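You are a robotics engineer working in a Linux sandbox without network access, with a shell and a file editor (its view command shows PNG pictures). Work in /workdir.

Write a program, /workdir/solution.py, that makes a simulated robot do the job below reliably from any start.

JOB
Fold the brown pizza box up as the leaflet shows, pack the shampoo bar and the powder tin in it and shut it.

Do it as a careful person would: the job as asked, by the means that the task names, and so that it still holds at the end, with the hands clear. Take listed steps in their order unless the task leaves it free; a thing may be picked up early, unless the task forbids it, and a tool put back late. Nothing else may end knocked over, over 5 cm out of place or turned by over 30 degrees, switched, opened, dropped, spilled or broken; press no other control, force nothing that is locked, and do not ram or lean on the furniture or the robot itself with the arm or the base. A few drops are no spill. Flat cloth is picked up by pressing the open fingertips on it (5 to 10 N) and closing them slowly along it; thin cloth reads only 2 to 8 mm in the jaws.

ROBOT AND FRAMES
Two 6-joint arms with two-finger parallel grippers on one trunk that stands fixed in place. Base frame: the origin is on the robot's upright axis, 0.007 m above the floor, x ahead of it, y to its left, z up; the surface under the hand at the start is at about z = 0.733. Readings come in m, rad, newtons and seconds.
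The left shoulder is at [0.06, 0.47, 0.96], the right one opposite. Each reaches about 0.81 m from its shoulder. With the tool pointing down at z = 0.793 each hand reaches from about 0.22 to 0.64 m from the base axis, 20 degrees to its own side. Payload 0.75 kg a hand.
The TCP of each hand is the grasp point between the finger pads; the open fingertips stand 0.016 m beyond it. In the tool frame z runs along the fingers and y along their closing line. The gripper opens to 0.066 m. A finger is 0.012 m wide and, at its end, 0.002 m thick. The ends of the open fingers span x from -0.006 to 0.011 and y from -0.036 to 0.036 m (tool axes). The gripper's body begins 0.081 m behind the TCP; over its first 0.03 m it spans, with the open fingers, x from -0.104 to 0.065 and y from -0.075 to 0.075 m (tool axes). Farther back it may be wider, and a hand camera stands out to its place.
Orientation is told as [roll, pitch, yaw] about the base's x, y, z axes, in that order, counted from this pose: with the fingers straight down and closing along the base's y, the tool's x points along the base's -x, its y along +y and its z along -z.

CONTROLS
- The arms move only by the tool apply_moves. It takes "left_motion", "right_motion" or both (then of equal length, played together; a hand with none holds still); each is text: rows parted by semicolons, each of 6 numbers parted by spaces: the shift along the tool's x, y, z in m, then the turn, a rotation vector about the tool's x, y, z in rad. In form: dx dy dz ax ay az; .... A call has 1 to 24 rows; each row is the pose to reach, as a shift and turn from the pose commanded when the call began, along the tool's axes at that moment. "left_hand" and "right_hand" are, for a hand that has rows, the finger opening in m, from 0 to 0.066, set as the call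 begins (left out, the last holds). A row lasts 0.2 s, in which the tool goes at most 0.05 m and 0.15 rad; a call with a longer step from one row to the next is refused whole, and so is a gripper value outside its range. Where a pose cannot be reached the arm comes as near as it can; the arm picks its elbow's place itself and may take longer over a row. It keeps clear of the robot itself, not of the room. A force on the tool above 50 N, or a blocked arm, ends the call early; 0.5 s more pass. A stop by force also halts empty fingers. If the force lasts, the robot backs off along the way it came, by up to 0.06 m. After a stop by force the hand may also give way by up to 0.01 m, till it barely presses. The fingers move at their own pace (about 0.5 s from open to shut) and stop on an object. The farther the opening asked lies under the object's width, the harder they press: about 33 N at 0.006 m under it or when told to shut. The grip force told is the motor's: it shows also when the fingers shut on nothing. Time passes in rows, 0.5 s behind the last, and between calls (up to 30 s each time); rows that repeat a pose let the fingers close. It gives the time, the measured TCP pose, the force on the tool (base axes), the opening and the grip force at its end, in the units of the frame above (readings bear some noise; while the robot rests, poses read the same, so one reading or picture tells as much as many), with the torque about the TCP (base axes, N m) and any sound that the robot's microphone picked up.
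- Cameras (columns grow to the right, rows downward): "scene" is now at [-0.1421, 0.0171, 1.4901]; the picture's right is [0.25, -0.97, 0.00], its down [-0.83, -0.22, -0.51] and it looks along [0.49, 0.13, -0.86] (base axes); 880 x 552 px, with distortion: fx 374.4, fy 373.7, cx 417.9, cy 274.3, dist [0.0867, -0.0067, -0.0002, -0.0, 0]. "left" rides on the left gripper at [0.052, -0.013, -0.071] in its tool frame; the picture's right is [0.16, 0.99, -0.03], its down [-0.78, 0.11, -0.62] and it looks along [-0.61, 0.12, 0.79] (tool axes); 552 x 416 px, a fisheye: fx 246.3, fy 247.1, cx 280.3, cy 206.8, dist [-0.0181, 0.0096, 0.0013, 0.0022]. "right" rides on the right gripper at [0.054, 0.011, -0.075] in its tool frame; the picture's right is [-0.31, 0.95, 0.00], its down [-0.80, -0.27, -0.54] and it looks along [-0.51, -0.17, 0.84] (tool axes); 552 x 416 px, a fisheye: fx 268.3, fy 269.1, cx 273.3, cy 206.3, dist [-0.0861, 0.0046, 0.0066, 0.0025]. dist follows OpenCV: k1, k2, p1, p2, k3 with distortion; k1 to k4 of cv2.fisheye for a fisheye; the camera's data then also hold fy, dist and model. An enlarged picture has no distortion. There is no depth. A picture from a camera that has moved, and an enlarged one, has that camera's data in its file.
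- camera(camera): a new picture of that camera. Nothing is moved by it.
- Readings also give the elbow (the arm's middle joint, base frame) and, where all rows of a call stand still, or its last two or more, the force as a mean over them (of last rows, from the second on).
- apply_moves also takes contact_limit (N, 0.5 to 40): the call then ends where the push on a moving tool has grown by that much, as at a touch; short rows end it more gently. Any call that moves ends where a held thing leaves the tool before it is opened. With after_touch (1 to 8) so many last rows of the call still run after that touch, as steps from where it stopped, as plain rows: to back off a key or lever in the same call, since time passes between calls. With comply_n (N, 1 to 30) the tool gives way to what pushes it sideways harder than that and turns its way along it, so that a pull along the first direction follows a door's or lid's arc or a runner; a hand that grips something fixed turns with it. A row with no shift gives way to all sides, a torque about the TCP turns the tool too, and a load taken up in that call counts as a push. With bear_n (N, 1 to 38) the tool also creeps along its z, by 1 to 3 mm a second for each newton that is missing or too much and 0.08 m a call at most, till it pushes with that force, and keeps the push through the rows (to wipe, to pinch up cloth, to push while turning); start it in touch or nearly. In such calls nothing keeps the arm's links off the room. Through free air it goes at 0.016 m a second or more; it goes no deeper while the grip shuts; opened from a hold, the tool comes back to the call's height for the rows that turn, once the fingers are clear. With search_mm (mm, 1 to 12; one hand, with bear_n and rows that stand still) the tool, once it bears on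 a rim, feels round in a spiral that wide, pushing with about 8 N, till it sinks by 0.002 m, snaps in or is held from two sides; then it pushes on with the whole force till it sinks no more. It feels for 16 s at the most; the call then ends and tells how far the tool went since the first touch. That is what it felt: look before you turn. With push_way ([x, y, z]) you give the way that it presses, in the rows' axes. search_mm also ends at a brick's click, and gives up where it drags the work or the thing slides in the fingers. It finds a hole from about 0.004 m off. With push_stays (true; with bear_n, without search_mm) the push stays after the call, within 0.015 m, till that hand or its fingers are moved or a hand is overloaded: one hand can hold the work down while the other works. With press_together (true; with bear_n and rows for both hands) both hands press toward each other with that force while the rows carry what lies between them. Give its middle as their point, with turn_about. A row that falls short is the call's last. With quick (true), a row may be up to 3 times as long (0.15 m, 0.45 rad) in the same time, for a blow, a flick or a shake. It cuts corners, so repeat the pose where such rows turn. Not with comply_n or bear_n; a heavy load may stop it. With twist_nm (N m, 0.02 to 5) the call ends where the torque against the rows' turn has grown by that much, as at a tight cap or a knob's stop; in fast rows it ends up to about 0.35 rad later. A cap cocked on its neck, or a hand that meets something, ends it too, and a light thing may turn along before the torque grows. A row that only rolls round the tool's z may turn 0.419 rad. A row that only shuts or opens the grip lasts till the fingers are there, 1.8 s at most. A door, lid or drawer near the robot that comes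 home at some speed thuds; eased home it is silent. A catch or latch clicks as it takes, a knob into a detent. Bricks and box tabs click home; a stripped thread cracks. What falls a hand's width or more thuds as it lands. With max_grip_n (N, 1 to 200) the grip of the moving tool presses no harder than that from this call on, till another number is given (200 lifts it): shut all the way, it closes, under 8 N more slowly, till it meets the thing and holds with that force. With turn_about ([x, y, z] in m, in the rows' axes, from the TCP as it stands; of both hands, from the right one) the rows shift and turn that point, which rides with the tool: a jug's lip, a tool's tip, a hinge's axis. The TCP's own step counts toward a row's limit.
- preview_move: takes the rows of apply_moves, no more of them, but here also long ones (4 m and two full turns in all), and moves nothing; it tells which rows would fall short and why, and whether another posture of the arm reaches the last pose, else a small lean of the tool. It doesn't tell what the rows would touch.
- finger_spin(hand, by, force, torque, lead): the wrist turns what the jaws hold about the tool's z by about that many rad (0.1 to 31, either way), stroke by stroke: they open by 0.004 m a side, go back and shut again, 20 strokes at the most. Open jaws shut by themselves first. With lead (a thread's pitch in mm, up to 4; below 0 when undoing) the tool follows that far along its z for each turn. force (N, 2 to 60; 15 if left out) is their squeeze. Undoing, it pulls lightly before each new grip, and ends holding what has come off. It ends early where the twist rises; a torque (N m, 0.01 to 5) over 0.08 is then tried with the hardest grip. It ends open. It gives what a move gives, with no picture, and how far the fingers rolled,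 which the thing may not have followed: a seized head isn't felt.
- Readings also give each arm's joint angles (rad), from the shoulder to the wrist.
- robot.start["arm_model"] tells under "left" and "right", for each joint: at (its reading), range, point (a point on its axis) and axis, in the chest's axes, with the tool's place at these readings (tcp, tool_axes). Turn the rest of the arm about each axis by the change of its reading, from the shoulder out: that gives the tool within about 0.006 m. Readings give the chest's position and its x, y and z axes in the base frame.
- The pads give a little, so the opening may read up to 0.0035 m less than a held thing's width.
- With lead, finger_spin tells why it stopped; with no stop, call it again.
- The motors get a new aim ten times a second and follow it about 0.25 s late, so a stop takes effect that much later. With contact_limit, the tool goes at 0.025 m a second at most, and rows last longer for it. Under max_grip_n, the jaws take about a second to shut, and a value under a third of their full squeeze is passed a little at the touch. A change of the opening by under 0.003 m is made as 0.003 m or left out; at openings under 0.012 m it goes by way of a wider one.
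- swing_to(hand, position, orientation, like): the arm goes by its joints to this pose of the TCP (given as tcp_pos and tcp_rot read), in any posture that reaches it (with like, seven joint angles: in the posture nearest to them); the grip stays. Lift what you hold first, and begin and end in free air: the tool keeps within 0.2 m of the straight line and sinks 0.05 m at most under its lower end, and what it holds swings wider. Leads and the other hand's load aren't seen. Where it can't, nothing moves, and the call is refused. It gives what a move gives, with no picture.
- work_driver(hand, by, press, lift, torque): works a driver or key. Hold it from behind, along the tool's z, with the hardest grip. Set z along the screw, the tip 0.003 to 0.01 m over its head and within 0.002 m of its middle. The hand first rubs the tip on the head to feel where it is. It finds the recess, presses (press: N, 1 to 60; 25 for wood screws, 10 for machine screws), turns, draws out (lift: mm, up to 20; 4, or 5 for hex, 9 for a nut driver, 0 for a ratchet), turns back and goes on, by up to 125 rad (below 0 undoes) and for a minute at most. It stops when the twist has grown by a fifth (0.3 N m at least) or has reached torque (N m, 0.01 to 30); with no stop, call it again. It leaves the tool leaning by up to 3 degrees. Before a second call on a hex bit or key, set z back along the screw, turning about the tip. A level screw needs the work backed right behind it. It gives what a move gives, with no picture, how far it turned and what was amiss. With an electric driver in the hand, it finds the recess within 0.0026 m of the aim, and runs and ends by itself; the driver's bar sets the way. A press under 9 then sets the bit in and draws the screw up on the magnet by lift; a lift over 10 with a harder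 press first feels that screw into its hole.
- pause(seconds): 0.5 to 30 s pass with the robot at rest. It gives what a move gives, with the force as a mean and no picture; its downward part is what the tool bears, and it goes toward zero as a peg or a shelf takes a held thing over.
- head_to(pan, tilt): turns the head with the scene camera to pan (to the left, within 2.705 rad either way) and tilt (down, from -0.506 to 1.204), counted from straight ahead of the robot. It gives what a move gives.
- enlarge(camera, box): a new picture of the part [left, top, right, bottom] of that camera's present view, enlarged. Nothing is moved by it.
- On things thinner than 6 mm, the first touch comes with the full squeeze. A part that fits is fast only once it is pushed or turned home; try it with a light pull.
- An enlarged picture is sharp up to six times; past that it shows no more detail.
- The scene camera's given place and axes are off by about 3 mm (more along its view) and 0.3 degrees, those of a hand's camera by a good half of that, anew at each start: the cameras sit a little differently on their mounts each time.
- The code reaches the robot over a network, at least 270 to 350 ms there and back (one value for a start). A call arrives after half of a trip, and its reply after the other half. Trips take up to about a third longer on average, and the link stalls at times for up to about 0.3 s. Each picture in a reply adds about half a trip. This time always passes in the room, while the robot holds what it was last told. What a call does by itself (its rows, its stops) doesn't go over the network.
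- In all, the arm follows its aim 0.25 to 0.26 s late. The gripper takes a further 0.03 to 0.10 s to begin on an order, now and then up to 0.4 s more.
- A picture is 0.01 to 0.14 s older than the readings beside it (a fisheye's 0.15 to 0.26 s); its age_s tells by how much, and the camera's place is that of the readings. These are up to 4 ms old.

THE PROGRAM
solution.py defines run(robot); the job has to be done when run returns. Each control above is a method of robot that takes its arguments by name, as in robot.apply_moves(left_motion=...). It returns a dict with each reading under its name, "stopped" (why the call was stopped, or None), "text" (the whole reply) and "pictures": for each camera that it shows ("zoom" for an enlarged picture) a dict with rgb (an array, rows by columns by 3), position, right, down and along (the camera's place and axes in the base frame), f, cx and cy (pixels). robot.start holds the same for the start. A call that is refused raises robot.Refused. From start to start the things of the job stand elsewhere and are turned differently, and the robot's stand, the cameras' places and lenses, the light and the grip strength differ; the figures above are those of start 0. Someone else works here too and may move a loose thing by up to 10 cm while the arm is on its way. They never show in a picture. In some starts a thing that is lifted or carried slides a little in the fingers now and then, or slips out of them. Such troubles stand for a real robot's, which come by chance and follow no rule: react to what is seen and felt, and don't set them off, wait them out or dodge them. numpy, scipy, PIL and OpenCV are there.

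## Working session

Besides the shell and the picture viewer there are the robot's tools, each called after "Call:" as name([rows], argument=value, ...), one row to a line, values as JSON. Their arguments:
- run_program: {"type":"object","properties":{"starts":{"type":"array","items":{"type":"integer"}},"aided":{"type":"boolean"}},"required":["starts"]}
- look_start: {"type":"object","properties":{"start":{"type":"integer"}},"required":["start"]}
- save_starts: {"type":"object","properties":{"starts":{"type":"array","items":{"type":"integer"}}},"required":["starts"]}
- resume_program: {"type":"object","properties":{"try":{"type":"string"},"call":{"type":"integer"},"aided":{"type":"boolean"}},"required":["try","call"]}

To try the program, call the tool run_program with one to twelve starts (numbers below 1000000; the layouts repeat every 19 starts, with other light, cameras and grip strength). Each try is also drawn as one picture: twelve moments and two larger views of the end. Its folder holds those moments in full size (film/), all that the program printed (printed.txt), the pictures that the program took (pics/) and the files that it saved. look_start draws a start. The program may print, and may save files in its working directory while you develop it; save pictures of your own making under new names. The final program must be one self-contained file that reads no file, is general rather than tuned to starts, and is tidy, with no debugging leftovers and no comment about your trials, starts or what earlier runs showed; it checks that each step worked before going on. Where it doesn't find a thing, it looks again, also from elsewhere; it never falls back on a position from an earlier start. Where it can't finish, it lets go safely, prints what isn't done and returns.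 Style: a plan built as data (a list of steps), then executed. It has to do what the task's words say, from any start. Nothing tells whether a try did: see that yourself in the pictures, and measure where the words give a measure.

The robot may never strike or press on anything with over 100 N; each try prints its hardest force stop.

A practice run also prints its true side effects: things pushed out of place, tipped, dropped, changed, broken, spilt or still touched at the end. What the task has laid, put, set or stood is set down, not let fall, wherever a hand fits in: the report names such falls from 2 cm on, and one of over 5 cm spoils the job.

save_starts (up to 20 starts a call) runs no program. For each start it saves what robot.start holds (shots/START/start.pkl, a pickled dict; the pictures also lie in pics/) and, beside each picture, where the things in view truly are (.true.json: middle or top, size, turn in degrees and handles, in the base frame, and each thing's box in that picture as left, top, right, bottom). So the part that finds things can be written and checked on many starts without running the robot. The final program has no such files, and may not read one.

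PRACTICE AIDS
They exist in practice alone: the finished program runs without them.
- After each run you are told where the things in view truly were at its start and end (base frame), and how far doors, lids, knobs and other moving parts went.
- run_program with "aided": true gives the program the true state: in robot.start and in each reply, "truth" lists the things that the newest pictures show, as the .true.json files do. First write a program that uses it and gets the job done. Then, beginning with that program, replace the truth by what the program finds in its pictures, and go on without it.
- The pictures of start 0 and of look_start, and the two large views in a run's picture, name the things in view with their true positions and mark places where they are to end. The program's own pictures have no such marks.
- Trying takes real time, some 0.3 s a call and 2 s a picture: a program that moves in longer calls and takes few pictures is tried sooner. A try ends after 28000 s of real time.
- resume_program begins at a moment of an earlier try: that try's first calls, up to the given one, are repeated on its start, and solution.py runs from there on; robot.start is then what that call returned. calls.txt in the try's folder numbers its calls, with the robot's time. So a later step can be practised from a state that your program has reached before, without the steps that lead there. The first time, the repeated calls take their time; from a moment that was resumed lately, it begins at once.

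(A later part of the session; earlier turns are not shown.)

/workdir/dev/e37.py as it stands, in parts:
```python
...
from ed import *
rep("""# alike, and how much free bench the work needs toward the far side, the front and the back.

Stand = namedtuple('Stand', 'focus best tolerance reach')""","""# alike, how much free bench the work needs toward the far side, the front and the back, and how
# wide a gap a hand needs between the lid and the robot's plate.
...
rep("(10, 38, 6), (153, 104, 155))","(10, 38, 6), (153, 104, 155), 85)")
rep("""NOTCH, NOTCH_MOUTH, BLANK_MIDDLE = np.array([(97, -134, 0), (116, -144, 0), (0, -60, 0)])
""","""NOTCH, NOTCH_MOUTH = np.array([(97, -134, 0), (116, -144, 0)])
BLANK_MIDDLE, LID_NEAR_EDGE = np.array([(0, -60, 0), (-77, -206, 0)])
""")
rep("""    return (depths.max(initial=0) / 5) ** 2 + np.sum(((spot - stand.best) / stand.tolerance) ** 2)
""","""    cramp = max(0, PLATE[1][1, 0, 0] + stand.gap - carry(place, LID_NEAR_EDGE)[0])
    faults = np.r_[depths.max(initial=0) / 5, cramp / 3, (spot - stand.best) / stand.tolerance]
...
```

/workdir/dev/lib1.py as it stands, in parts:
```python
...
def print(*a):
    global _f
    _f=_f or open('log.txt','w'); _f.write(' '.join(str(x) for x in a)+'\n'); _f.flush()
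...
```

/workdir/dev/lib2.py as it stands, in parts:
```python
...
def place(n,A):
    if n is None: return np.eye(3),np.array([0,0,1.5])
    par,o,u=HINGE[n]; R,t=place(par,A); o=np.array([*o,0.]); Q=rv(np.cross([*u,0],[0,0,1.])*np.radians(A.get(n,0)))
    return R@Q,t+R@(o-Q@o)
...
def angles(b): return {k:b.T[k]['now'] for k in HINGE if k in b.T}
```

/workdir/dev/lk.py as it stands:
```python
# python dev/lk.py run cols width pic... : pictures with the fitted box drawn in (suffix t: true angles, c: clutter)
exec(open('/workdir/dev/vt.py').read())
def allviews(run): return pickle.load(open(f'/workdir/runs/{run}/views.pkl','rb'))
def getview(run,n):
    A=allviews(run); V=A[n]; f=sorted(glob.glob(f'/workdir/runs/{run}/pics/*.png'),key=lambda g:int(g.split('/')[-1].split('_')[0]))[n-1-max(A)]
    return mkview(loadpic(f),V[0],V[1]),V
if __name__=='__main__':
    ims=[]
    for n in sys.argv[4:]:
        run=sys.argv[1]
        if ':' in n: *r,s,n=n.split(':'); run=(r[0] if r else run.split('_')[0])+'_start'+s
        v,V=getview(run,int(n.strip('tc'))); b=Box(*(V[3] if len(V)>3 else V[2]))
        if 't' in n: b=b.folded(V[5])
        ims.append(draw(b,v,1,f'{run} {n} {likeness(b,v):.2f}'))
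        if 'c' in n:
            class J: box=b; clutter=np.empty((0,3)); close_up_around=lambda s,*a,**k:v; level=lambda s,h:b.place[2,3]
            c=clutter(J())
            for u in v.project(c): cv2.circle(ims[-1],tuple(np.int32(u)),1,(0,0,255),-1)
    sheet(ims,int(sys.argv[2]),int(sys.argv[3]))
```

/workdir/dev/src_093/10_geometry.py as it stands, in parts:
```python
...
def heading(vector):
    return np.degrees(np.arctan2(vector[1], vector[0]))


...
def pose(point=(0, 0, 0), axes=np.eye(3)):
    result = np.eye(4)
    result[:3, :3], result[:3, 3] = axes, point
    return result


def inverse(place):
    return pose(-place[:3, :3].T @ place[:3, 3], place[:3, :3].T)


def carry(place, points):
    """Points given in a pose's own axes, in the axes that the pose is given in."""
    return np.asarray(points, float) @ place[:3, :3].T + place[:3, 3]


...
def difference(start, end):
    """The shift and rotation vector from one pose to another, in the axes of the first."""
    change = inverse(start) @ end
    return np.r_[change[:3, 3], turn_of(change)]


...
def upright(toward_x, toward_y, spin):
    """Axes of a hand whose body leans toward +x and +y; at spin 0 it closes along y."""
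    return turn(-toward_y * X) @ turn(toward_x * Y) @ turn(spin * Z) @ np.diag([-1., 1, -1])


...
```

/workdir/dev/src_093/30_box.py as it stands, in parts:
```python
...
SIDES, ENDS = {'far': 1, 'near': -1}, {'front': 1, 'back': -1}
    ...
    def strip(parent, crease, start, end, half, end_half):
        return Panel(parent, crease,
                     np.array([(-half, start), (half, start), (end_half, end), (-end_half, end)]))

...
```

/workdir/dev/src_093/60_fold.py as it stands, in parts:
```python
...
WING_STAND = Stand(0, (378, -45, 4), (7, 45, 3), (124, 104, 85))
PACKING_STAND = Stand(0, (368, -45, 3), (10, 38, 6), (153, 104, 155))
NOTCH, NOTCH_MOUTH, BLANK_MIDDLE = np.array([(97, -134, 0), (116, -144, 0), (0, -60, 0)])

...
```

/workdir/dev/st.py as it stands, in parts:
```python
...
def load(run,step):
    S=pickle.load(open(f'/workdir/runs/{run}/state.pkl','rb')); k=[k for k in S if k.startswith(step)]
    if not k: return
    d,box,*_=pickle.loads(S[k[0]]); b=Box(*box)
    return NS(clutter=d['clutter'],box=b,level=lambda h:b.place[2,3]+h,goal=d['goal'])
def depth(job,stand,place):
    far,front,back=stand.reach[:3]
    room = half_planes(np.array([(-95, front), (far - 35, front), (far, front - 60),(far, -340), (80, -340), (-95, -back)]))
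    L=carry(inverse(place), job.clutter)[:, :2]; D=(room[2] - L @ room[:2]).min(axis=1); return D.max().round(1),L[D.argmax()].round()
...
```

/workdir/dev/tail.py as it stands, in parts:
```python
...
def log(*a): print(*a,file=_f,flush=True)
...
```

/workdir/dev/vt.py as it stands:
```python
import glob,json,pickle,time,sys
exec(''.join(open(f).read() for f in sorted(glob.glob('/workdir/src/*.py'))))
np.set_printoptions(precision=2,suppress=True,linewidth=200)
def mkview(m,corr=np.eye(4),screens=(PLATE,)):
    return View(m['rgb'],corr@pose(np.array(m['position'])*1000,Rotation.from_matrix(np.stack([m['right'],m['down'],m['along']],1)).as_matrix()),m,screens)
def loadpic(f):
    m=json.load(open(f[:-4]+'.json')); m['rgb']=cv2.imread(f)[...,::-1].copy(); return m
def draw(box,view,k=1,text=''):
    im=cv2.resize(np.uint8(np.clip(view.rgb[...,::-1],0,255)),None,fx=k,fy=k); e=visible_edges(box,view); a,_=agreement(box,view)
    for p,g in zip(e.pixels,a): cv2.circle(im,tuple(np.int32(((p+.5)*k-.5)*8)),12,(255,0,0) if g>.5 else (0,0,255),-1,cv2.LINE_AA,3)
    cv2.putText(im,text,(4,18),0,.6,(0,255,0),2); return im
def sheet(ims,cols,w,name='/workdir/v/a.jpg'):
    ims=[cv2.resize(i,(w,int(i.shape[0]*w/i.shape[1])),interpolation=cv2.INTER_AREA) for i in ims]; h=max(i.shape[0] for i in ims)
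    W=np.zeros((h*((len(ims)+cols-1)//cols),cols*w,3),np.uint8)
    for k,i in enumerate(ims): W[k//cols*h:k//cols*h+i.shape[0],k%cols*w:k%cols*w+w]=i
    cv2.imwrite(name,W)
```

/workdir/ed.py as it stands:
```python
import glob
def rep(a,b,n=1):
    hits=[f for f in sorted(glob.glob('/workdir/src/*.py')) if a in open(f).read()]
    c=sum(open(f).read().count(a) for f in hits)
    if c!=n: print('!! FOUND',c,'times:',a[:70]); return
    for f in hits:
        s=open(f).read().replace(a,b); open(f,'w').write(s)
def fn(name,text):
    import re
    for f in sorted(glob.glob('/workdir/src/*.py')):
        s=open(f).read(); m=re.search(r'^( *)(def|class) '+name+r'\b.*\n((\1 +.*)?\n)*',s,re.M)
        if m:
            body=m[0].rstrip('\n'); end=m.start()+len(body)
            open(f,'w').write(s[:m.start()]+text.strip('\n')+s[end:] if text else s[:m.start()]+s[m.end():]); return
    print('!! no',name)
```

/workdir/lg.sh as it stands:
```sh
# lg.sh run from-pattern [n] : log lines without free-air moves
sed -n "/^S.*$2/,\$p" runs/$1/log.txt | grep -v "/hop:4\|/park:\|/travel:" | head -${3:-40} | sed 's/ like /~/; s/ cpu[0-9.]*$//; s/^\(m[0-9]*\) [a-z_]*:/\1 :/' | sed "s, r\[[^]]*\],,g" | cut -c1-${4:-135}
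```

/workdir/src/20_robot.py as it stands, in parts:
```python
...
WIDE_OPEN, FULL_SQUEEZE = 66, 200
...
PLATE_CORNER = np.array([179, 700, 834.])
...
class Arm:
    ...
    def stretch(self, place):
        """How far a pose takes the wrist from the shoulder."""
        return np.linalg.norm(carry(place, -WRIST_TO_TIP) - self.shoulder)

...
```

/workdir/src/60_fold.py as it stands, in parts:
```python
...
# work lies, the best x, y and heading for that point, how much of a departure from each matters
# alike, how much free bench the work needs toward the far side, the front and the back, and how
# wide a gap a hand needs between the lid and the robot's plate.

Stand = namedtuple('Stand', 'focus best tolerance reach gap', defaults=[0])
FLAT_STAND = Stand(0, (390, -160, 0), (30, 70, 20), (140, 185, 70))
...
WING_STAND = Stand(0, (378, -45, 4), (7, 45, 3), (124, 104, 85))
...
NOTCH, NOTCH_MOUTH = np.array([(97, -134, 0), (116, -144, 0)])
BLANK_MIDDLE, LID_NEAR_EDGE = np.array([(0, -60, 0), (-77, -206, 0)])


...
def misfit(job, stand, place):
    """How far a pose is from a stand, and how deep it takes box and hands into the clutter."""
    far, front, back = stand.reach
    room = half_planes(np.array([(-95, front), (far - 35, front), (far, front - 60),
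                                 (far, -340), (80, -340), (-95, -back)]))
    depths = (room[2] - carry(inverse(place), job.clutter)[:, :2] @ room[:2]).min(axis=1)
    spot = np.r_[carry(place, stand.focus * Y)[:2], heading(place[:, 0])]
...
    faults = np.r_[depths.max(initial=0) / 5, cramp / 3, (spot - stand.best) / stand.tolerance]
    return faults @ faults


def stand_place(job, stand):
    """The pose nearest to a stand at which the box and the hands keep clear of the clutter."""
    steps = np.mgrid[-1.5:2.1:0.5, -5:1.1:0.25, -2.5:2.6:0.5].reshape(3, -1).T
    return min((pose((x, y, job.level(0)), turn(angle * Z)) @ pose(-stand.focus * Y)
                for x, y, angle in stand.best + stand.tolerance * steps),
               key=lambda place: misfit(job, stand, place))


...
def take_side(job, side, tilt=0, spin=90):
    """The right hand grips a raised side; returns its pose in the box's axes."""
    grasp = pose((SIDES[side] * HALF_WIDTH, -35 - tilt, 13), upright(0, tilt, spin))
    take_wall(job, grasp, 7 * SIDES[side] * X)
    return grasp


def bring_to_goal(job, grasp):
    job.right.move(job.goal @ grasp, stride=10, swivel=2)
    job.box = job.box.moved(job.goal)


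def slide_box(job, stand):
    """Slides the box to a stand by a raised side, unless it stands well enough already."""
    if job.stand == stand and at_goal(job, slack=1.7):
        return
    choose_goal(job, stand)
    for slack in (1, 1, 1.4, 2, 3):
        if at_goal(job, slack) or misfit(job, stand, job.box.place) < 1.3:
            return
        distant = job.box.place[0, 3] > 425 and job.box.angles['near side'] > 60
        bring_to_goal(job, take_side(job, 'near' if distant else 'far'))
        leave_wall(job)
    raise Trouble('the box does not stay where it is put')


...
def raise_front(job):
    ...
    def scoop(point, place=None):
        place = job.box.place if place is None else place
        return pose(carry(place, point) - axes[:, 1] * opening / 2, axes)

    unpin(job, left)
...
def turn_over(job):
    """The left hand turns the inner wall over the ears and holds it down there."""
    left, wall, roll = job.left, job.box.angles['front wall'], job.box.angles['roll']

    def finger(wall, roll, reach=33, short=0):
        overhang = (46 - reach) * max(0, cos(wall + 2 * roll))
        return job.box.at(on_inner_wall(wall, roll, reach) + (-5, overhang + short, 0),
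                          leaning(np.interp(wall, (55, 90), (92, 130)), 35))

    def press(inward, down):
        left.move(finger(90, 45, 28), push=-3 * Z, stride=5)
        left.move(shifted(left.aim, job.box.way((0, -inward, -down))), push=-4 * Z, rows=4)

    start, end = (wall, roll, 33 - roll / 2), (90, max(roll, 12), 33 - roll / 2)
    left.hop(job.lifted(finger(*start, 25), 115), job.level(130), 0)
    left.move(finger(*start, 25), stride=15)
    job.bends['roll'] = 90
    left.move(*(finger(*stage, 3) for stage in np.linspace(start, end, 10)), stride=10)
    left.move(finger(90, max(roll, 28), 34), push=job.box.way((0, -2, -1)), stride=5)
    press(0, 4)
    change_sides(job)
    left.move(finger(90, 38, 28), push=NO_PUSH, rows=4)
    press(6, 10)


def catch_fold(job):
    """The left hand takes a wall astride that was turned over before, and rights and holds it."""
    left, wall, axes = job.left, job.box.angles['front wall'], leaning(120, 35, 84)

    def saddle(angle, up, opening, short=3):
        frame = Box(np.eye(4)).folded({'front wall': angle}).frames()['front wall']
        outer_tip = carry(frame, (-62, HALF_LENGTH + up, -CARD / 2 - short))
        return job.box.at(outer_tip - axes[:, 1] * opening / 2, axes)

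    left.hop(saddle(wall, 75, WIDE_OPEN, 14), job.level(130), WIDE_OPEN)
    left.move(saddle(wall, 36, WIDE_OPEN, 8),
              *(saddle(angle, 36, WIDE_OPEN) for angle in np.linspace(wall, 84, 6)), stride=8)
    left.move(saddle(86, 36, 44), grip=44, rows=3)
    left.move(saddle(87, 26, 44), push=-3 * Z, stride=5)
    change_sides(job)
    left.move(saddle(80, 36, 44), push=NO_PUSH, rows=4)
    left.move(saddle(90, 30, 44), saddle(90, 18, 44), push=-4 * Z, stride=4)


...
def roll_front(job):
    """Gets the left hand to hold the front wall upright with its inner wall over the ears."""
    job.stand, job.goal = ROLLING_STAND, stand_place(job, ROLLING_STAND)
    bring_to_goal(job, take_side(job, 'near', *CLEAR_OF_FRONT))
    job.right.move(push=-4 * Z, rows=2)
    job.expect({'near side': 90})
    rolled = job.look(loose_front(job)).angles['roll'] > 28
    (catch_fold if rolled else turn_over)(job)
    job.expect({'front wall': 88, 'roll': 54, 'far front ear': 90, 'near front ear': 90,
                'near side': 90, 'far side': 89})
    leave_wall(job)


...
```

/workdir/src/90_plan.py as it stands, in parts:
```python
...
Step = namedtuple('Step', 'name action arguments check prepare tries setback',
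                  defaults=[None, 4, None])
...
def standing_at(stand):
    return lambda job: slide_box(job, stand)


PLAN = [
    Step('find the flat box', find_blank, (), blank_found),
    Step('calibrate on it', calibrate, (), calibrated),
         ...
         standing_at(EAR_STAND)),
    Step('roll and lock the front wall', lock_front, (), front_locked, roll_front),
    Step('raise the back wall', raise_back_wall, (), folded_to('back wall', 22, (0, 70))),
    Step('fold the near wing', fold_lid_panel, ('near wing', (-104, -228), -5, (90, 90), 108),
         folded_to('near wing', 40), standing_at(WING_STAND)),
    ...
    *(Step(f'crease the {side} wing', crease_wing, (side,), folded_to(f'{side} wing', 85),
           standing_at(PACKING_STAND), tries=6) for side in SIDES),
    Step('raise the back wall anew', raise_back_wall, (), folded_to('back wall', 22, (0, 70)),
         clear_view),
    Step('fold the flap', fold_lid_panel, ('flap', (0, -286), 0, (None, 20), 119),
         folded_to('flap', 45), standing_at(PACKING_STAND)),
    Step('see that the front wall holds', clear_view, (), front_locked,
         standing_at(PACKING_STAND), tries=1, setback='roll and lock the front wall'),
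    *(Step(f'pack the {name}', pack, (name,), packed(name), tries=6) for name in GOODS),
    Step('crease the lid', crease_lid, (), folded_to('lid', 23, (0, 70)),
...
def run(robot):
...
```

```bash
cd /workdir && cat > dev/rl.py <<'E'
import re,sys
# rl.py run... : compact story of the roll and lock step
for r in sys.argv[1:]:
    print('==',r); on=False; st={}; out=''
    for l in open(f'/workdir/runs/{r}/log.txt'):
        if l[0]=='S': on='roll and lock' in l
        st.update({k:int(v) for k,v in re.findall(r' (fw|roll|top|ffe|nfe|fs|ns)=(-?\d+)',l)})
        if not on: continue
        S=f"w{st.get('fw')} t{st.get('top')} i{2*st.get('roll',0)-st.get('top',0)} e{st.get('ffe')}/{st.get('nfe')}"
        if l[0]=='X': out+=' '+l.strip()[8:]+'\n'
        m=re.match(r'L\d+ (pic\d+).*?\] (fw.*?) like (\S+)',l)
        if m: out+=f" <{m[1]} {re.sub(r' [fn]s .*','',m[2])} ~{m[3]}>"
        m=re.match(r'm\d+ (?:roll_front:\d+/)?(turn_over|catch_fold|lock_front):(\d+) [lr] ',l)
        if m and (m[1][0],int(m[2])) in {('t',17),('t',19),('t',22),('c',10),('c',13),('c',16),('l',19),('l',28),('l',36)}:
            tag=f" {m[1][0]}{m[2]}:"
            out=re.sub(re.escape(tag)+r'[^:<]*$','',out)+tag+S
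        if 'click' in l: out+=' CLICK'*l.count('click')
    print(out)
E
python dev/rl.py 103_start{115,134,133,135,112,129,132,136}
```

```text
== 103_start115
 <pic81 fw 38/39 roll -0/1 ~0.92> t17:w90 t8 i6 e91/90 ('turn_over', 4)
 <pic84 fw 39/47 roll 8/1 ~0.90> <pic86 fw 46/46 roll 1/1 ~0.93> t17:w90 t8 i6 e91/90 t19:w84 t73 i13 e100/90 t22:w84 t94 i12 e89/91 <pic88 fw 86/85 ~0.96> l19:w84 t92 i22 e89/91 l28:w90 t73 i107 e89/91 ('lock_front', 13)
 <pic89 fw 89/90 roll 58/90 ~0.87> <pic93 fw 87/90 roll 64/90 ~0.82> c10:w90 t73 i107 e89/91 CLICK CLICK c13:w90 t73 i107 e89/91 c16:w90 t73 i107 e89/91 <pic97 fw 94/90 ~0.95> l19:w90 t80 i100 e89/91 l28:w90 t91 i89 e89/91 <pic98 fw 89/89 roll 51/90 ~0.93>
== 103_start134
 <pic74 fw 35/37 roll 3/1 ~0.96> t17:w90 t6 i6 e91/90 t19:w88 t51 i31 e94/90 t22:w85 t79 i31 e90/88 <pic76 fw 91/85 ~0.94> l19:w91 t89 i29 e94/94 ('lock_front', 6)
 <pic77 fw 51/52 roll 39/35 ~0.95> <pic79 fw 50/50 roll 38/35 ~0.95> c10:w71 t53 i17 e86/88 c13:w59 t56 i30 e82/88 c16:w29 t25 i99 e87/85 <pic85 fw 12/27 ~0.78> <pic86 fw 37/40 roll 43/39 ~0.95> <pic88 fw 37/40 roll 43/39 ~0.91> c10:w71 t29 i59 e85/88 c13:w76 t33 i67 e88/88 c16:w78 t35 i67 e88/94 <pic90 fw 89/76 ~0.85> l19:w81 t45 i87 e88/89 ('lock_front', 12)
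 <pic91 fw 53/52 roll 52/51 ~0.85> <pic95 fw 52/50 roll 52/51 ~0.82> c10:w77 t44 i58 e87/89 c13:w77 t41 i63 e87/89 c16:w78 t48 i72 e88/87 <pic97 fw 78/78 ~0.86> l19:w82 t56 i76 e88/89 l28:w90 t78 i102 e88/89 <pic98 fw 88/89 roll 82/90 ~0.96>
== 103_start133
 <pic79 fw 37/40 roll 3/1 ~0.93> t17:w91 t10 i8 e92/90 t19:w88 t77 i13 e100/90 ('turn_over', 8)
 <pic82 fw 51/51 roll 29/25 ~0.96> <pic84 fw 51/50 roll 28/25 ~0.91> c10:w78 t49 i1 e87/89 c13:w64 t64 i4 e83/89 c16:w58 t66 i8 e88/82 <pic90 fw 31/26 ~0.70> <pic91 fw 43/42 roll 31/28 ~0.95> <pic93 fw 44/41 roll 30/28 ~0.90> c10:w77 t56 i0 e86/89 c13:w62 t70 i4 e82/89 c16:w28 t102 i10 e88/80 <pic99 fw 25/25 ~0.69> <pic100 fw 43/42 roll 35/31 ~0.95> <pic102 fw 44/42 roll 34/30 ~0.92> c10:w76 t61 i1 e86/89 c13:w63 t71 i3 e83/89 c16:w60 t74 i6 e87/82 <pic108 fw 26/26 ~0.69>
== 103_start135
 <pic75 fw 28/32 roll 4/1 ~0.86> t17:w91 t9 i9 e92/90 t19:w91 t54 i14 e103/90 ('turn_over', 6)
 <pic78 fw 51/50 roll 21/18 ~0.90> <pic80 fw 29/29 roll 18/18 ~0.89> t17:w82 t41 i3 e87/89 t19:w83 t84 i12 e97/89 t22:w89 t82 i12 e89/96 <pic82 fw 90/87 ~0.93> l19:w88 t97 i15 e91/93 ('lock_front', 10)
 <pic83 fw 52/52 roll 45/44 ~0.85> <pic89 fw 43/43 roll 45/43 ~0.81> c10:w74 t58 i30 e86/88 c13:w76 t63 i39 e89/88 c16:w82 t64 i32 e88/97 <pic91 fw 80/81 ~0.83> l19:w83 t75 i49 e88/89 l28:w89 t70 i110 e90/89 CLICK CLICK <pic92 fw 90/89 roll 89/90 ~0.92>
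== 103_start112
 <pic82 fw 38/41 roll 3/1 ~0.89> t17:w91 t10 i8 e92/90 ('turn_over', 5)
 <pic87 fw 52/51 roll 11/9 ~0.90> <pic89 fw 50/50 roll 8/9 ~0.93> t17:w88 t21 i3 e90/90 t19:w89 t76 i12 e109/90 t22:w90 t98 i10 e89/90 <pic91 fw 92/88 ~0.94> l19:w88 t98 i12 e89/90 ('lock_front', 11)
 <pic92 fw 53/52 roll 47/46 ~0.86> <pic96 fw 51/51 roll 47/46 ~0.81> c10:w74 t53 i33 e89/87 c13:w82 t52 i36 e98/89 c16:w78 t74 i44 e89/89 <pic98 fw 78/78 ~0.93> l19:w80 t67 i57 e89/89 l28:w89 t70 i110 e89/89 CLICK CLICK <pic99 fw 90/89 roll 89/90 ~0.93>
== 103_start129
 <pic76 fw 37/40 roll 3/1 ~0.92> t17:w91 t9 i9 e92/90 t19:w87 t78 i14 e102/90 t22:w89 t97 i9 e89/93 <pic78 fw 89/89 ~0.95> l19:w89 t98 i14 e89/90 ('lock_front', 7)
 <pic79 fw 52/52 roll 38/34 ~0.87> <pic81 fw 51/51 roll 38/34 ~0.82> c10:w78 t62 i14 e88/89 c13:w80 t81 i17 e95/89 c16:w80 t90 i18 e89/89 <pic85 fw 92/80 ~0.95> l19:w82 t79 i41 e89/89 l28:w88 t80 i88 e89/89 ('lock_front', 13)
 <pic86 fw 52/52 roll 55/53 ~0.96> <pic88 fw 51/51 roll 54/53 ~0.96> c10:w76 t52 i46 e97/89 c13:w81 t44 i56 e88/89 c16:w79 t62 i56 e88/88 <pic90 fw 79/79 ~0.94> l19:w82 t56 i76 e88/88 l28:w89 t71 i109 e89/88 CLICK CLICK <pic91 fw 89/89 roll 95/90 ~0.93>
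== 103_start132
 <pic86 fw 39/42 roll 3/1 ~0.93> t17:w91 t9 i7 e92/90 t19:w86 t74 i14 e104/90 ('turn_over', 13)
 <pic90 fw 50/50 roll 31/27 ~0.89> <pic92 fw 50/50 roll 31/27 ~0.91> c10:w77 t53 i1 e86/89 c13:w60 t64 i4 e81/89 c16:w29 t94 i12 e88/80 <pic100 fw 30/24 ~0.68> <pic101 fw 39/38 roll 32/29 ~0.90> <pic103 fw 41/38 roll 29/29 ~0.89> c10:w76 t58 i0 e86/89 c13:w59 t70 i4 e80/89 c16:w26 t101 i11 e88/80 <pic111 fw 32/25 ~0.69> <pic112 fw 41/40 roll 34/30 ~0.92> <pic114 fw 42/40 roll 31/30 ~0.91> c10:w76 t59 i1 e85/89 c13:w59 t73 i3 e80/89 c16:w26 t103 i9 e88/80 <pic122 fw 33/26 ~0.68>
== 103_start136
 <pic78 fw 35/39 roll 3/1 ~0.92> t17:w91 t11 i9 e92/90 t19:w87 t73 i13 e99/90 t22:w88 t95 i9 e89/93 <pic80 fw 91/88 ~0.95> l19:w88 t98 i14 e89/90 l28:w90 t73 i107 e89/90 CLICK CLICK <pic81 fw 89/89 roll 61/90 ~0.93>
```

```bash
cd /workdir && for s in 133 112; do grep "catch_fold:[0-9]* l" runs/103_start$s/log.txt | head -6 | sed 's/roll_front:[0-9]*\///' | cut -c1-170; done; python dev/lk.py 103_start133 3 520 84 85 90
```

```text
m418 catch_fold:9 l [-47 115 63.8] e[4.6 4.2 -5.2] r[1.2 -0.6 0.2] w65.9 F[1 0 3]
m419 catch_fold:9 l [-48.9 116.8 62.5] e[2.6 6 -6.5] r[1.5 -0.4 -0.1] w65.9 F[-3 8 2] fw=48
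m420 catch_fold:10 l [-48.1 62.4 53.2] e[3.4 2.6 -2.5] r[0 -0 0.4] w65.9 F[-5 12 2] fs=79 ffe=87 nfe=89 fw=78
m421 catch_fold:12 l [-48.6 71.8 48.7] e[6.4 4.9 -0.9] r[0.9 0.4 0.7] w62.3 F[3 -3 1] ffe=83 fw=64 roll=34 top=64
m422 catch_fold:13 l [-47.5 72 48.3] e[7.5 6.2 8.5] r[0.6 0.2 0.9] w62.1 F[-9 25 23]
m431 catch_fold:15 l [-47.7 74.6 46.3] e[7.3 4 -2.4] r[0.3 0.3 1.1] w61.0 F[-5 14 3] ffe=88 nfe=82 fw=58 roll=37 top=66
m478 catch_fold:9 l [-53.8 115.4 64.2] e[-2.3 4.7 -4.8] r[1.2 0.1 -0.3] w65.7 F[0 0 3]
m479 catch_fold:9 l [-53.6 116.1 63.2] e[-2.1 5.4 -5.9] r[1.2 -0.3 -0.1] w65.7 F[-3 7 1]
m480 catch_fold:10 l [-47 62.9 53.3] e[4.6 3 -2.4] r[0.6 0.1 -0.1] w65.9 F[-4 13 3] ffe=89 fw=74 roll=43 top=53 box[386 -187 737 -176]
m481 catch_fold:12 l [-50.2 67.1 49.8] e[4.9 0.2 0.2] r[0 -0.1 0.3] w44.0 F[5 -9 -3] ffe=96 nfe=89 fw=82
m482 catch_fold:13 l [-50.4 65.6 45 ] e[4.6 -0.1 5.2] r[-0.3 -0.1 0.2] w44.7 F[-1 8 10] fs=80 ffe=98 roll=44 top=52
m491 catch_fold:15 l [-51.9 72.6 43.3] e[3.1 2 -5.5] r[0.7 0.1 0.1] w44.1 F[4 -8 -6] nfe=86 fw=70 roll=52 top=66
```

View /workdir/v/a.jpg

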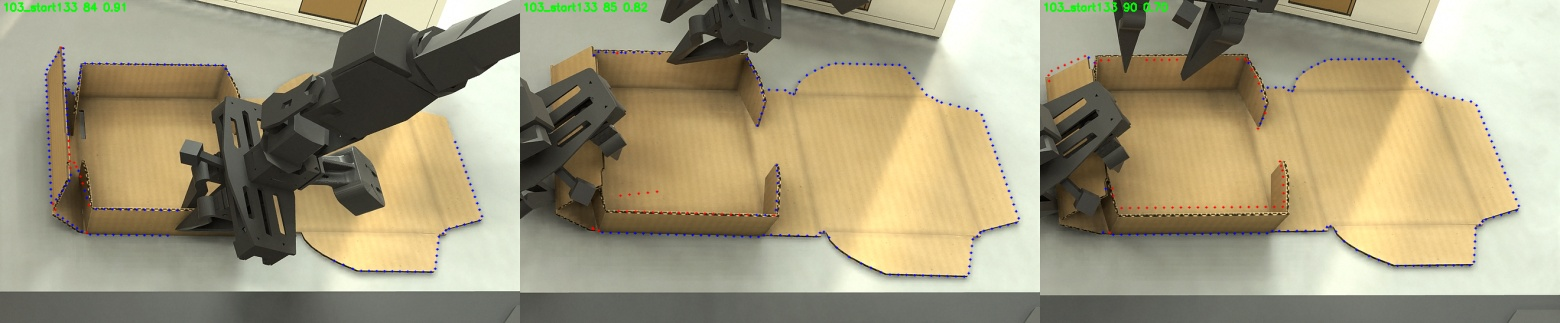

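```bash
cd /workdir && grep "^S" runs/103_start135/log.txt | tail -8 | cut -c1-170; sed -n '/^S.*raise the back wall |/,$p' runs/103_start135/log.txt | grep -n "fw=\|roll=\|HEARD" | grep -v ":S" | sed "s, r\[[^]]*\],,g" | cut -c1-190 | head -12; sed -n '/^S.*roll and lock/,/^S.*raise the back/p' runs/103_start135/log.txt | grep -A9 HEARD | sed "s, r\[[^]]*\],,g" | cut -c1-170
```

```text
S348 t688 roll and lock the front wall | [ 371. -190.  741.] -177.0 top=1 fs=78 ns=77 ffe=80 nfe=80 fbe=80 nbe=80 fw=42 roll=1
S494 t968 raise the back wall | [ 375. -190.  741.] -178.0 top=94 fs=90 ns=90 ffe=90 nfe=90 fbe=80 nbe=79 fw=89 roll=90
S511 t1000 fold the near wing | [ 373. -184.  741.] -177.0 top=53 fs=87 ns=87 ffe=86 nfe=86 fbe=80 nbe=80 fw=64 roll=57 bw=33 lid=7
S558 t1091 fold the far wing | [ 378. -187.  741.] -177.0 top=52 fs=90 ns=90 ffe=88 nfe=88 fbe=80 nbe=80 fw=63 roll=60 bw=14 lid=12 nwi=54 flap=-8
S613 t1193 crease the far wing | [ 372. -193.  741.] -177.0 top=50 fs=90 ns=90 ffe=88 nfe=88 fbe=80 nbe=80 fw=53 roll=61 bw=13 lid=13 fwi=53 nwi=54 flap=-8
S665 t1276 crease the near wing | [ 372. -193.  741.] -177.0 top=51 fs=91 ns=91 ffe=88 nfe=88 fbe=80 nbe=80 fw=53 roll=61 bw=1 lid=4 fwi=94 nwi=54 flap=-5
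S693 t1317 raise the back wall anew | [ 372. -193.  741.] -177.0 top=51 fs=91 ns=91 ffe=88 nfe=88 fbe=80 nbe=80 fw=56 roll=61 bw=1 lid=4 fwi=94 nwi=93 flap=-5
S791 t1492 end | [ 369. -236.  741.] -178.0 top=46 fs=81 ns=77 ffe=78 nfe=79 fbe=80 nbe=79 fw=14 roll=50 bw=10 lid=8 fwi=94 nwi=93 flap=-5 cpu 149
10:m503 raise_back_wall:10/leave_wall:1 r [-0.6 72.9 17.1] e[-0.6 -0.1 -0.9] w44.2 F[-6 -6 3] ns=88 fw=88 roll=76 top=63 box[373 -187 741 -177]
11:m504 raise_back_wall:10/leave_wall:2 r [-0.4 72.4 77.1] e[-0.4 -0.6 -2.9] w44.2 F[-1 -1 -4] fs=87 ffe=87 nfe=87 fbe=80 nbe=80 fw=64 roll=57 top=53 box[373 -184 741 -177]
22:m531 <lambda>:0/slide_box:9 r [84.1 -35 13.7] e[2.6 0 0.7] w2.0 F[8 4 0] fw=62 bw=25 box[375 -183 741 -177]
23:m532 <lambda>:0/slide_box:9 r [86.3 -38.4 13.8] e[-1 3.5 0.8] w2.0 F[-1 2 2] fw=60 box[378 -186 741 -177]
31:m546 fold_lid_panel:11/brace:3 l [-1 64.6 52.7] e[-1 -1.4 1.7] w66.0 F[2 -2 21] ffe=90 nfe=90 fw=64
32:m547 fold_lid_panel:14/behind_lid:4 r [-39.4 -318.4 246.2] e[0.6 1.6 -3.8] w43.5 F[-5 3 -2] fs=89 ns=89 roll=60 bw=18 top=53
46:m560 <lambda>:0/slide_box:4 l [-4.6 63.5 76.2] e[-3.9 -1.6 -3.8] w66.0 F[5 -8 -4] fs=87 ns=87 ffe=85 nfe=85 fw=55 roll=58 top=52
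57:m584 <lambda>:0/slide_box:9 r [85.9 -35.7 16 ] e[4.4 -0.7 3 ] w2.0 F[9 4 -3] fw=53 box[383 -187 741 -177]
65:m600 fold_lid_panel:11/brace:3 l [-0.1 64.2 55.7] e[-0.1 -1.8 4.7] w66.0 F[-6 7 6] ffe=86 nfe=86 fw=55
66:m601 fold_lid_panel:11/brace:3 l [0.5 65.4 52.4] e[0.5 -0.6 1.4] w66.0 F[0 -1 22] fs=89 ns=89 fw=53 roll=60 top=52
139:m674 crease_wing:15/bend_over:17 r [-69.9 -206.2 4.8] e[2 0.4 0.1] w66.0 F[2 1 13] fw=54 flap=0
154:m689 crease_wing:15/bend_over:26 r [-58.7 -206.1 11.4] e[-1.2 0 -0.1] w40.1 F[-1 0 8] fw=56 nwi=103
m483 lock_front:31 l [-49.5 61.7 45.9] e[2.5 3.7 -3.1] w0.0 F[4 -11 26] top=81 HEARD click, click
m484 lock_front:34/leave_wall:1 r [47.2 73.8 13.6] e[2.2 0.8 1.6] w43.9 F[1 1 -3] top=90 box[375 -191 743 -178]
m485 lock_front:34/leave_wall:2 r [45.9 73.1 79.5] e[0.9 0.1 -0.5] w43.9 F[-2 0 -3] top=92
m486 lock_front:35 l [-50.2 63.1 44.3] e[1.8 5.1 -4.7] w0.0 F[4 -8 16] top=94
m487 lock_front:36/unpin:2 l [-53.3 59.2 49.8] e[-1.3 1.2 0.8] w0.0 F[0 0 -4] top=94 box[375 -190 741 -178]
m488 lock_front:36/unpin:3 l [-54.2 59.5 78.7] e[-2.2 1.5 -1.3] w0.0 F[1 -2 -5] top=94
m489 lock_front:37/clear_view:4 l [-55.7 59 231.3] e[-3.7 1 1.3] w0.0 F[0 0 -3] top=94
m490 lock_front:37/clear_view:5 l [-41 697.7 271.1] e[0 2.5 -8.2] w0.0 F[-4 -1 -4] top=94
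m491 lock_front:37/clear_view:4 r [45.6 73.2 230.3] e[0.6 0.2 0.3] w43.9 F[-11 -10 -3] top=94
m492 lock_front:37/clear_view:5 r [-95.7 -300.9 280.3] e[-1.7 2.5 1 ] w43.9 F[5 0 2] top=94*fs*ffe*nfe*fw*roll
```

```bash
cd /workdir && sh lg.sh 103_start115 "fold the far wing" 60 170 | grep -B9 -m1 "ease_off"; sh lg.sh 101_start136 "crease the near side" 8 170;  sh lg.sh 101_start136 "raise the near side" 80 170 | grep "fs=" | tail -3
```

```text
m599 :11/brace:3 l [0.3 64 75.4] e[0.3 -2 -0.6] w65.9 F[-5 8 2]
L600 pic115 err[ 1.5  2.5 -0.3] ~0.91
m601 :11/brace:3 l [-0.1 62.7 55.9] e[-0.1 -3.3 4.9] w65.9 F[-1 -1 3]
m602 :11/brace:3 l [-2 65.4 47.1] e[-2 -0.6 -3.9] w65.9 F[0 -2 19] box[358 -167 747 176]
m603 :14/behind_lid:4 r [-38.8 -319.8 247.1] e[1.2 0.2 -2.9] w44.3 F[-4 2 -2]
m604 :14/behind_lid:8 r [111.6 -258.6 108 ] e[2.8 -3.7 3.2] w50.2 F[6 -4 -3]
m605 :14/behind_lid:9 r [110 -254.5 108.3] e[1.2 0.3 3.5] w50.2 F[-14 1 7]
L606 pic116 err[1.7 2.  0.3] ~0.92
m607 :16 r [128.4 -253.5 96.1] e[24.4 -46.1 18.7] w50.2 F[-23 -15 32]
m608 :22/ease_off:2 r [109.5 -207.3 89.8] e[-19 46.3 -15.2] w50.2 F[0 2 1]
S216 t434 crease the near side | [ 411. -246.  735.] -177.0 top=0 fs=76 ns=70 ffe=-1 fbe=-1
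L217 pic47 err[-0.6  2.5 -0.3] ~0.96
m218 <lambda>:0/slide_box:4 r [-88 -2.3 231.5] e[3.3 -0.4 1.5] w43.5 F[-1 0 -4]
m219 <lambda>:0/slide_box:4 r [-123.8 -246.7 281.7] e[-1.6 2.4 -6.4] w43.5 F[-4 1 -2]
L220 pic48 err[-0.6  2.5 -0.4] ~0.97
L222 pic50 err[-0.6  2.5 -0.4] ~0.97
m223 <lambda>:0/slide_box:9 r [84.1 -34.9 62.6] e[-4.4 0.1 -5.4] w49.6 F[-6 -3 2]
m224 <lambda>:0/slide_box:9 r [86.5 -33 63.9] e[-2 2 -4.1] w49.6 F[-6 -3 1]
S157 t320 raise the near side | [ 372. -255.  735.] -173.0 top=0 fs=77 ffe=-1 fbe=-1
m184 :6/pry:29 r [-92.1 0.6 15.7] e[2 0.9 0 ] w42.9 F[2 1 7] fs=77 ns=49 box[393 -250 735 -174]
S216 t434 crease the near side | [ 411. -246.  735.] -177.0 top=0 fs=76 ns=70 ffe=-1 fbe=-1
```

```bash
cd /workdir && python dev/lk.py 101_start136 2 700 49 51; grep -h "^S.*\(fold the near wing\|fold the flap\)" runs/08[4-9]_*/log.txt runs/09*/log.txt runs/10*/log.txt | grep -vc "fw=89 roll=90\|fw=90 roll=90\|fw=89 roll=89"; grep -h "^S.*\(fold the near wing\|fold the flap\)" runs/08[4-9]_*/log.txt runs/09*/log.txt runs/10*/log.txt | wc -l; grep "raise_back_wall.*\(HEARD\|top=\)" runs/08[4-9]_*/log.txt runs/09*/log.txt runs/10*/log.txt | sed "s, r\[[^]]*\],,g" | cut -c1-190 | head
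```

```text
16
130
runs/103_start135/log.txt:m503 raise_back_wall:10/leave_wall:1 r [-0.6 72.9 17.1] e[-0.6 -0.1 -0.9] w44.2 F[-6 -6 3] ns=88 fw=88 roll=76 top=63 box[373 -187 741 -177]
runs/103_start135/log.txt:m504 raise_back_wall:10/leave_wall:2 r [-0.4 72.4 77.1] e[-0.4 -0.6 -2.9] w44.2 F[-1 -1 -4] fs=87 ffe=87 nfe=87 fbe=80 nbe=80 fw=64 roll=57 top=53 box[373 -184 741 
runs/103_start135/log.txt:m707 raise_back_wall:3/take_wall:5 r [-0.7 83 23.5] e[-0.7 10 5.5] w50.7 F[1 2 4] fs=82 ns=81 ffe=78 nfe=78 fw=13 roll=64 bw=2 top=66 box[373 -207 741 -176]
runs/103_start135/log.txt:m708 raise_back_wall:3/take_wall:6 r [-0.9 82.3 22.6] e[-0.9 9.3 4.6] w1.7 F[1 2 6] fs=81 ns=77 fw=0 roll=45 bw=4 top=40 box[374 -242 741 -176]
runs/103_start135/log.txt:m710 raise_back_wall:7 r [1.9 -94.4 145.1] e[1.9 6.5 -4.9] w1.7 F[-3 2 3] nfe=80 fw=33 roll=57 bw=27 lid=9 top=54 box[378 -354 791 -176]
runs/103_start135/log.txt:m711 raise_back_wall:8 r [0.3 76.4 22.2] e[0.3 3.4 4.2] w2.0 F[-6 -8 9] fw=-0 roll=45 bw=10 top=32 box[368 -251 741 -178]
runs/103_start135/log.txt:m712 raise_back_wall:10/leave_wall:1 r [0.8 75.4 18.4] e[0.8 2.4 0.4] w44.5 F[-4 -3 3] fw=14 roll=52 top=46
runs/103_start135/log.txt:m713 raise_back_wall:10/leave_wall:2 r [1.8 76.5 80 ] e[1.8 3.5 -0 ] w44.5 F[0 -1 -3] roll=50 top=45 box[369 -237 749 -178]
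```

View /workdir/v/a.jpg

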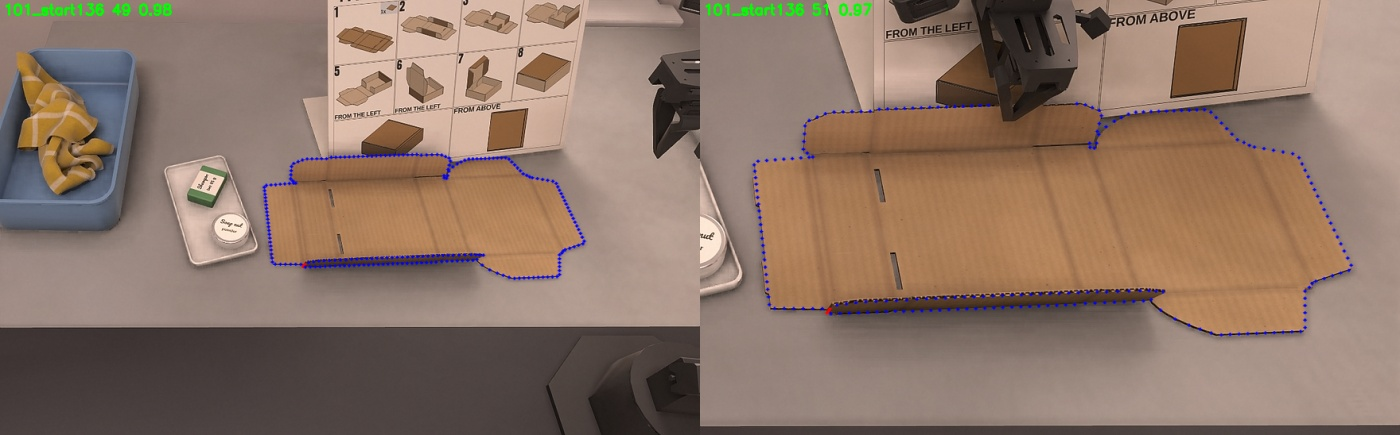

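```bash
cd /workdir && cat > dev/e40.py <<'E'
import sys; sys.path.insert(0,'/workdir')
from ed import *
rep("""# alike, how much free bench the work needs toward the far side, the front and the back, and how
# wide a gap a hand needs between the lid and the robot's plate.

Stand = namedtuple('Stand', 'focus best tolerance reach gap', defaults=[0])""","""# alike, and how much free bench the work needs toward the far side, the front and the back.

Stand = namedtuple('Stand', 'focus best tolerance reach')""")
rep("PACKING_STAND = Stand(0, (368, -45, 3), (10, 38, 6), (153, 104, 155), 85)","""PACKING_STAND = Stand(0, (368, -45, 3), (10, 38, 6), (153, 104, 155))
OFF_PLATE_STAND = Stand(0, (368, -45, 3), (10, 38, 4), (110, 104, 155))""")
rep("""NOTCH, NOTCH_MOUTH = np.array([(97, -134, 0), (116, -144, 0)])
BLANK_MIDDLE, LID_NEAR_EDGE = np.array([(0, -60, 0), (-77, -206, 0)])
""","""NOTCH, NOTCH_MOUTH, BLANK_MIDDLE = np.array([(97, -134, 0), (116, -144, 0), (0, -60, 0)])
""")
rep("""    cramp = max(0, PLATE_CORNER[0] + stand.gap - carry(place, LID_NEAR_EDGE)[0])
    faults = np.r_[depths.max(initial=0) / 5, cramp / 3, (spot - stand.best) / stand.tolerance]
    return faults @ faults
""","""    return (depths.max(initial=0) / 5) ** 2 + np.sum(((spot - stand.best) / stand.tolerance) ** 2)
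""")
rep("""           standing_at(PACKING_STAND), tries=6) for side in SIDES),""","""           standing_at(stand), tries=6)
      for side, stand in (('far', PACKING_STAND), ('near', OFF_PLATE_STAND))),""")
fn('strain','''def crowding(job, place):
    """How deep the clutter reaches into the room that a hand needs at the box's far side."""
    from_hand = np.abs(carry(inverse(place), job.clutter)[:, :2] - (105, -35))
    return np.sort(np.r_[np.full(10, -np.inf), ((50, 95) - from_hand).min(axis=1)])[-10]


def strain(job, place):
    """Above zero if a blank's far side is too far off or too crowded to be pried up."""
    overreach = job.right.stretch(place @ pose((100, 0, 60), upright(0, 0, 90))) - 565
    return max(overreach, crowding(job, place))
''')
rep("""        distant = job.box.place[0, 3] > 425 and job.box.angles['near side'] > 60
        bring_to_goal(job, take_side(job, 'near' if distant else 'far'))
""","""        awkward = job.box.place[0, 3] > 425 or crowding(job, job.box.place) > 20
        side = 'near' if awkward and job.box.angles['near side'] > 60 else 'far'
        bring_to_goal(job, take_side(job, side))
""")
rep("opening, short=3):","opening, short=0):")
rep("saddle(wall, 75, WIDE_OPEN, 14)","saddle(wall, 75, WIDE_OPEN, 12)")
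rep("saddle(80, 36, 44)","saddle(78, 36, 44)")
rep("angles['roll'] > 28","angles['roll'] > 40")
rep("(90, max(roll, 12), 33 - roll / 2)","(90, max(roll + 8, 12), 33 - roll / 2)")
rep("finger(90, max(roll, 28), 34)","finger(90, max(roll + 10, 28), 34)")
rep("finger(90, 45, 28)","finger(90, max(roll + 15, 45), 28)")
rep("finger(90, 38, 28)","finger(90, max(roll + 10, 38), 28)")
rep("""    Step('fold the near wing',""","""    FRONT_CHECK,
    Step('fold the near wing',""")
rep("""         clear_view),
    Step('fold the flap'""","""         clear_view),
    FRONT_CHECK,
    Step('fold the flap'""")
rep("""    Step('see that the front wall holds', clear_view, (), front_locked,
         standing_at(PACKING_STAND), tries=1, setback='roll and lock the front wall'),
""","""    FRONT_CHECK._replace(prepare=standing_at(PACKING_STAND)),
""")
rep("""PLAN = [
""","""FRONT_CHECK = Step('see that the front wall holds', clear_view, (), front_locked,
                   tries=1, setback='roll and lock the front wall')
PLAN = [
""")
E
python dev/e40.py; cat > /tmp/s.py <<'E'
__name__='x'
exec(open('/workdir/dev/st.py').read())
rows=[]
for d in sorted(glob.glob('/workdir/runs/09[245]_*')+glob.glob('/workdir/runs/10[13]_*')):
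    run=d.split('/')[-1]; job=load(run,'crease the near wing')
    if not job: continue
    p=stand_place(job,OFF_PLATE_STAND); g=job.box.place; m=difference(p,g)
    slide=not(np.linalg.norm(m[:2])<9 and abs(m[5])<3.5 or misfit(job,OFF_PLATE_STAND,g)<1.3)
    if slide: rows.append((int(run.split('start')[1])%19,run,g[:2,3].round(),round(heading(g[:,0])),'x',carry(g,(-78,-206,0))[0].round(),'->',p[:2,3].round(),round(heading(p[:,0])),'x',carry(p,(-78,-206,0))[0].round(),*depth(job,OFF_PLATE_STAND,p),'crowd',round(max(-9,crowding(job,g)))))
for r in sorted(rows,key=lambda r:r[:2]): print(*r)
job=load('101_start136','crease the near side'); print(crowding(job,job.box.place))
E
python /tmp/s.py; grep -H "^S.*\(fold the near wing\|fold the flap\|see that\)" runs/08[4-9]_*/log.txt runs/09*/log.txt runs/10*/log.txt | grep -v "fw=\(88\|89\|9.\) roll=\(88\|89\|9.\)" | cut -c1-170
```

```text
1 092_start77 [ 361. -198.] -6 x 260.0 -> [ 368. -206.] -1 x 286.0 -0.2 [ 110. -299.] crowd -9
1 094_start115 [ 365. -186.] -14 x 240.0 -> [ 358. -197.] -3 x 269.0 2.6 [ 107. -311.] crowd -9
1 101_start115 [ 352. -182.] -14 x 225.0 -> [ 358. -188.] -5 x 262.0 7.4 [20. 97.] crowd -9
1 103_start115 [ 360. -176.] -5 x 263.0 -> [ 358. -188.] -5 x 262.0 7.4 [20. 97.] crowd -9
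1 103_start134 [ 379. -207.] -13 x 258.0 -> [ 358. -216.] -1 x 276.0 2.0 [ 108. -286.] crowd -9
3 092_start60 [ 354. -150.] -1 x 272.0 -> [ 368. -159.] 3 x 301.0 1.0 [-16. 103.] crowd 11
3 094_start117 [ 351. -149.] -5 x 254.0 -> [ 368. -159.] 3 x 301.0 4.0 [-16. 100.] crowd 8
3 101_start136 [ 354. -150.] -4 x 261.0 -> [ 368. -159.] 1 x 294.0 5.4 [26. 99.] crowd 10
3 103_start136 [ 364. -165.] 5 x 305.0 -> [ 383. -168.] 7 x 331.0 6.5 [-88.  -7.] crowd 26
4 094_start118 [382. -40.] 9 x 339.0 -> [383. -26.] 7 x 331.0 5.9 [ -88. -153.] crowd -9
7 092_start64 [374. -47.] -7 x 272.0 -> [363. -45.] 3 x 296.0 -0.4 [ 110. -339.] crowd -9
7 095_start121 [364. -33.] -4 x 273.0 -> [368. -45.] 3 x 301.0 0.9 [ 108. -339.] crowd -9
9 095_start123 [364. -46.] -2 x 279.0 -> [368. -45.] 3 x 301.0 -8.1 [-102. -160.] crowd -9
10 095_start124 [362. -34.] -2 x 277.0 -> [368. -45.] 3 x 301.0 -16.3 [ -3. 120.] crowd -9
11 095_start125 [362. -71.] -2 x 278.0 -> [368. -74.] 3 x 301.0 -3.6 [-18. 108.] crowd 3
14 094_start109 [376. -22.] 8 x 327.0 -> [383.  -7.] 7 x 331.0 1.1 [ 76. 101.] crowd -9
17 092_start55 [ 369. -130.] -2 x 283.0 -> [ 368. -130.] 3 x 301.0 2.7 [ 74. 100.] crowd -9
17 095_start112 [ 368. -123.] -2 x 283.0 -> [ 368. -121.] 3 x 301.0 -2.8 [ 78. 105.] crowd -9
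49.48249899631912
runs/103_start135/log.txt:S511 t1000 fold the near wing | [ 373. -184.  741.] -177.0 top=53 fs=87 ns=87 ffe=86 nfe=86 fbe=80 nbe=80 fw=64 roll=57 bw=33 lid=7
```

```bash
cd /workdir && cat > dev/e41.py <<'E'
import sys; sys.path.insert(0,'/workdir')
from ed import *
rep("""        awkward = job.box.place[0, 3] > 425 or crowding(job, job.box.place) > 20
""","""        place = job.box.place
        awkward = place[0, 3] > 425 or max(crowding(job, place), crowding(job, job.goal)) > 34
""")
E
python dev/e41.py; sed -n '/^def slide_box/,/^# ---/p' src/60_fold.py; python - <<'E'
__name__='x'
exec(open('/workdir/dev/st.py').read())
for d in sorted(glob.glob('/workdir/runs/09[245]_*')+glob.glob('/workdir/runs/10[13]_*')):
    run=d.split('/')[-1]; o=[]
    for k in pickle.load(open(d+'/state.pkl','rb')):
        if k.startswith(('find','calib')): continue
        job=load(run,k)
        if job.goal is None: continue
        c=crowding(job,job.box.place),crowding(job,job.goal)
        if max(c)>30: o.append(f"{''.join(w[0] for w in k.split())}:{c[0]:.0f}/{c[1]:.0f}")
    if o: print(int(run.split('start')[1])%19,run,*o)
E
```

```text
def slide_box(job, stand):
    """Slides the box to a stand by a raised side, unless it stands well enough already."""
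    if job.stand == stand and at_goal(job, slack=1.7):
        return
    choose_goal(job, stand)
    for slack in (1, 1, 1.4, 2, 3):
        if at_goal(job, slack) or misfit(job, stand, job.box.place) < 1.3:
            return
        place = job.box.place
        awkward = place[0, 3] > 425 or max(crowding(job, place), crowding(job, job.goal)) > 34
        side = 'near' if awkward and job.box.angles['near side'] > 60 else 'far'
        bring_to_goal(job, take_side(job, side))
        leave_wall(job)
    raise Trouble('the box does not stay where it is put')


# ------------------------------------------------------------------------------ sides and ears
11 092_start49 ctns:35/19
3 092_start60 ctns:42/22 ftffei:35/22 ftfw:32/30
7 092_start64 ctns:49/23 ftffei:31/23
1 092_start77 ctns:40/23
1 094_start115 ctns:38/21 ftffei:33/25
3 094_start117 ctns:48/26 ftffei:34/26 ftfw:31/30
1 095_start115 ctns:43/21 ftffei:33/21
7 095_start121 ctns:47/29 ftffei:36/29
11 095_start125 ctns:49/20
1 101_start115 ctns:34/17 ftffei:35/17
3 101_start136 ctns:49/24 ftffei:39/24 ftfw:34/32
1 103_start115 ctns:42/17
1 103_start134 ctns:38/24 ftffei:42/24
3 103_start136 ctns:50/29 ftffei:49/40 ftfbei:37/39 ftnfei:38/39 ftnbei:38/39 rtfw:37/39 raltfw:39/39 rtbw:36/35 ftnw:37/35 ftfw:44/41
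```

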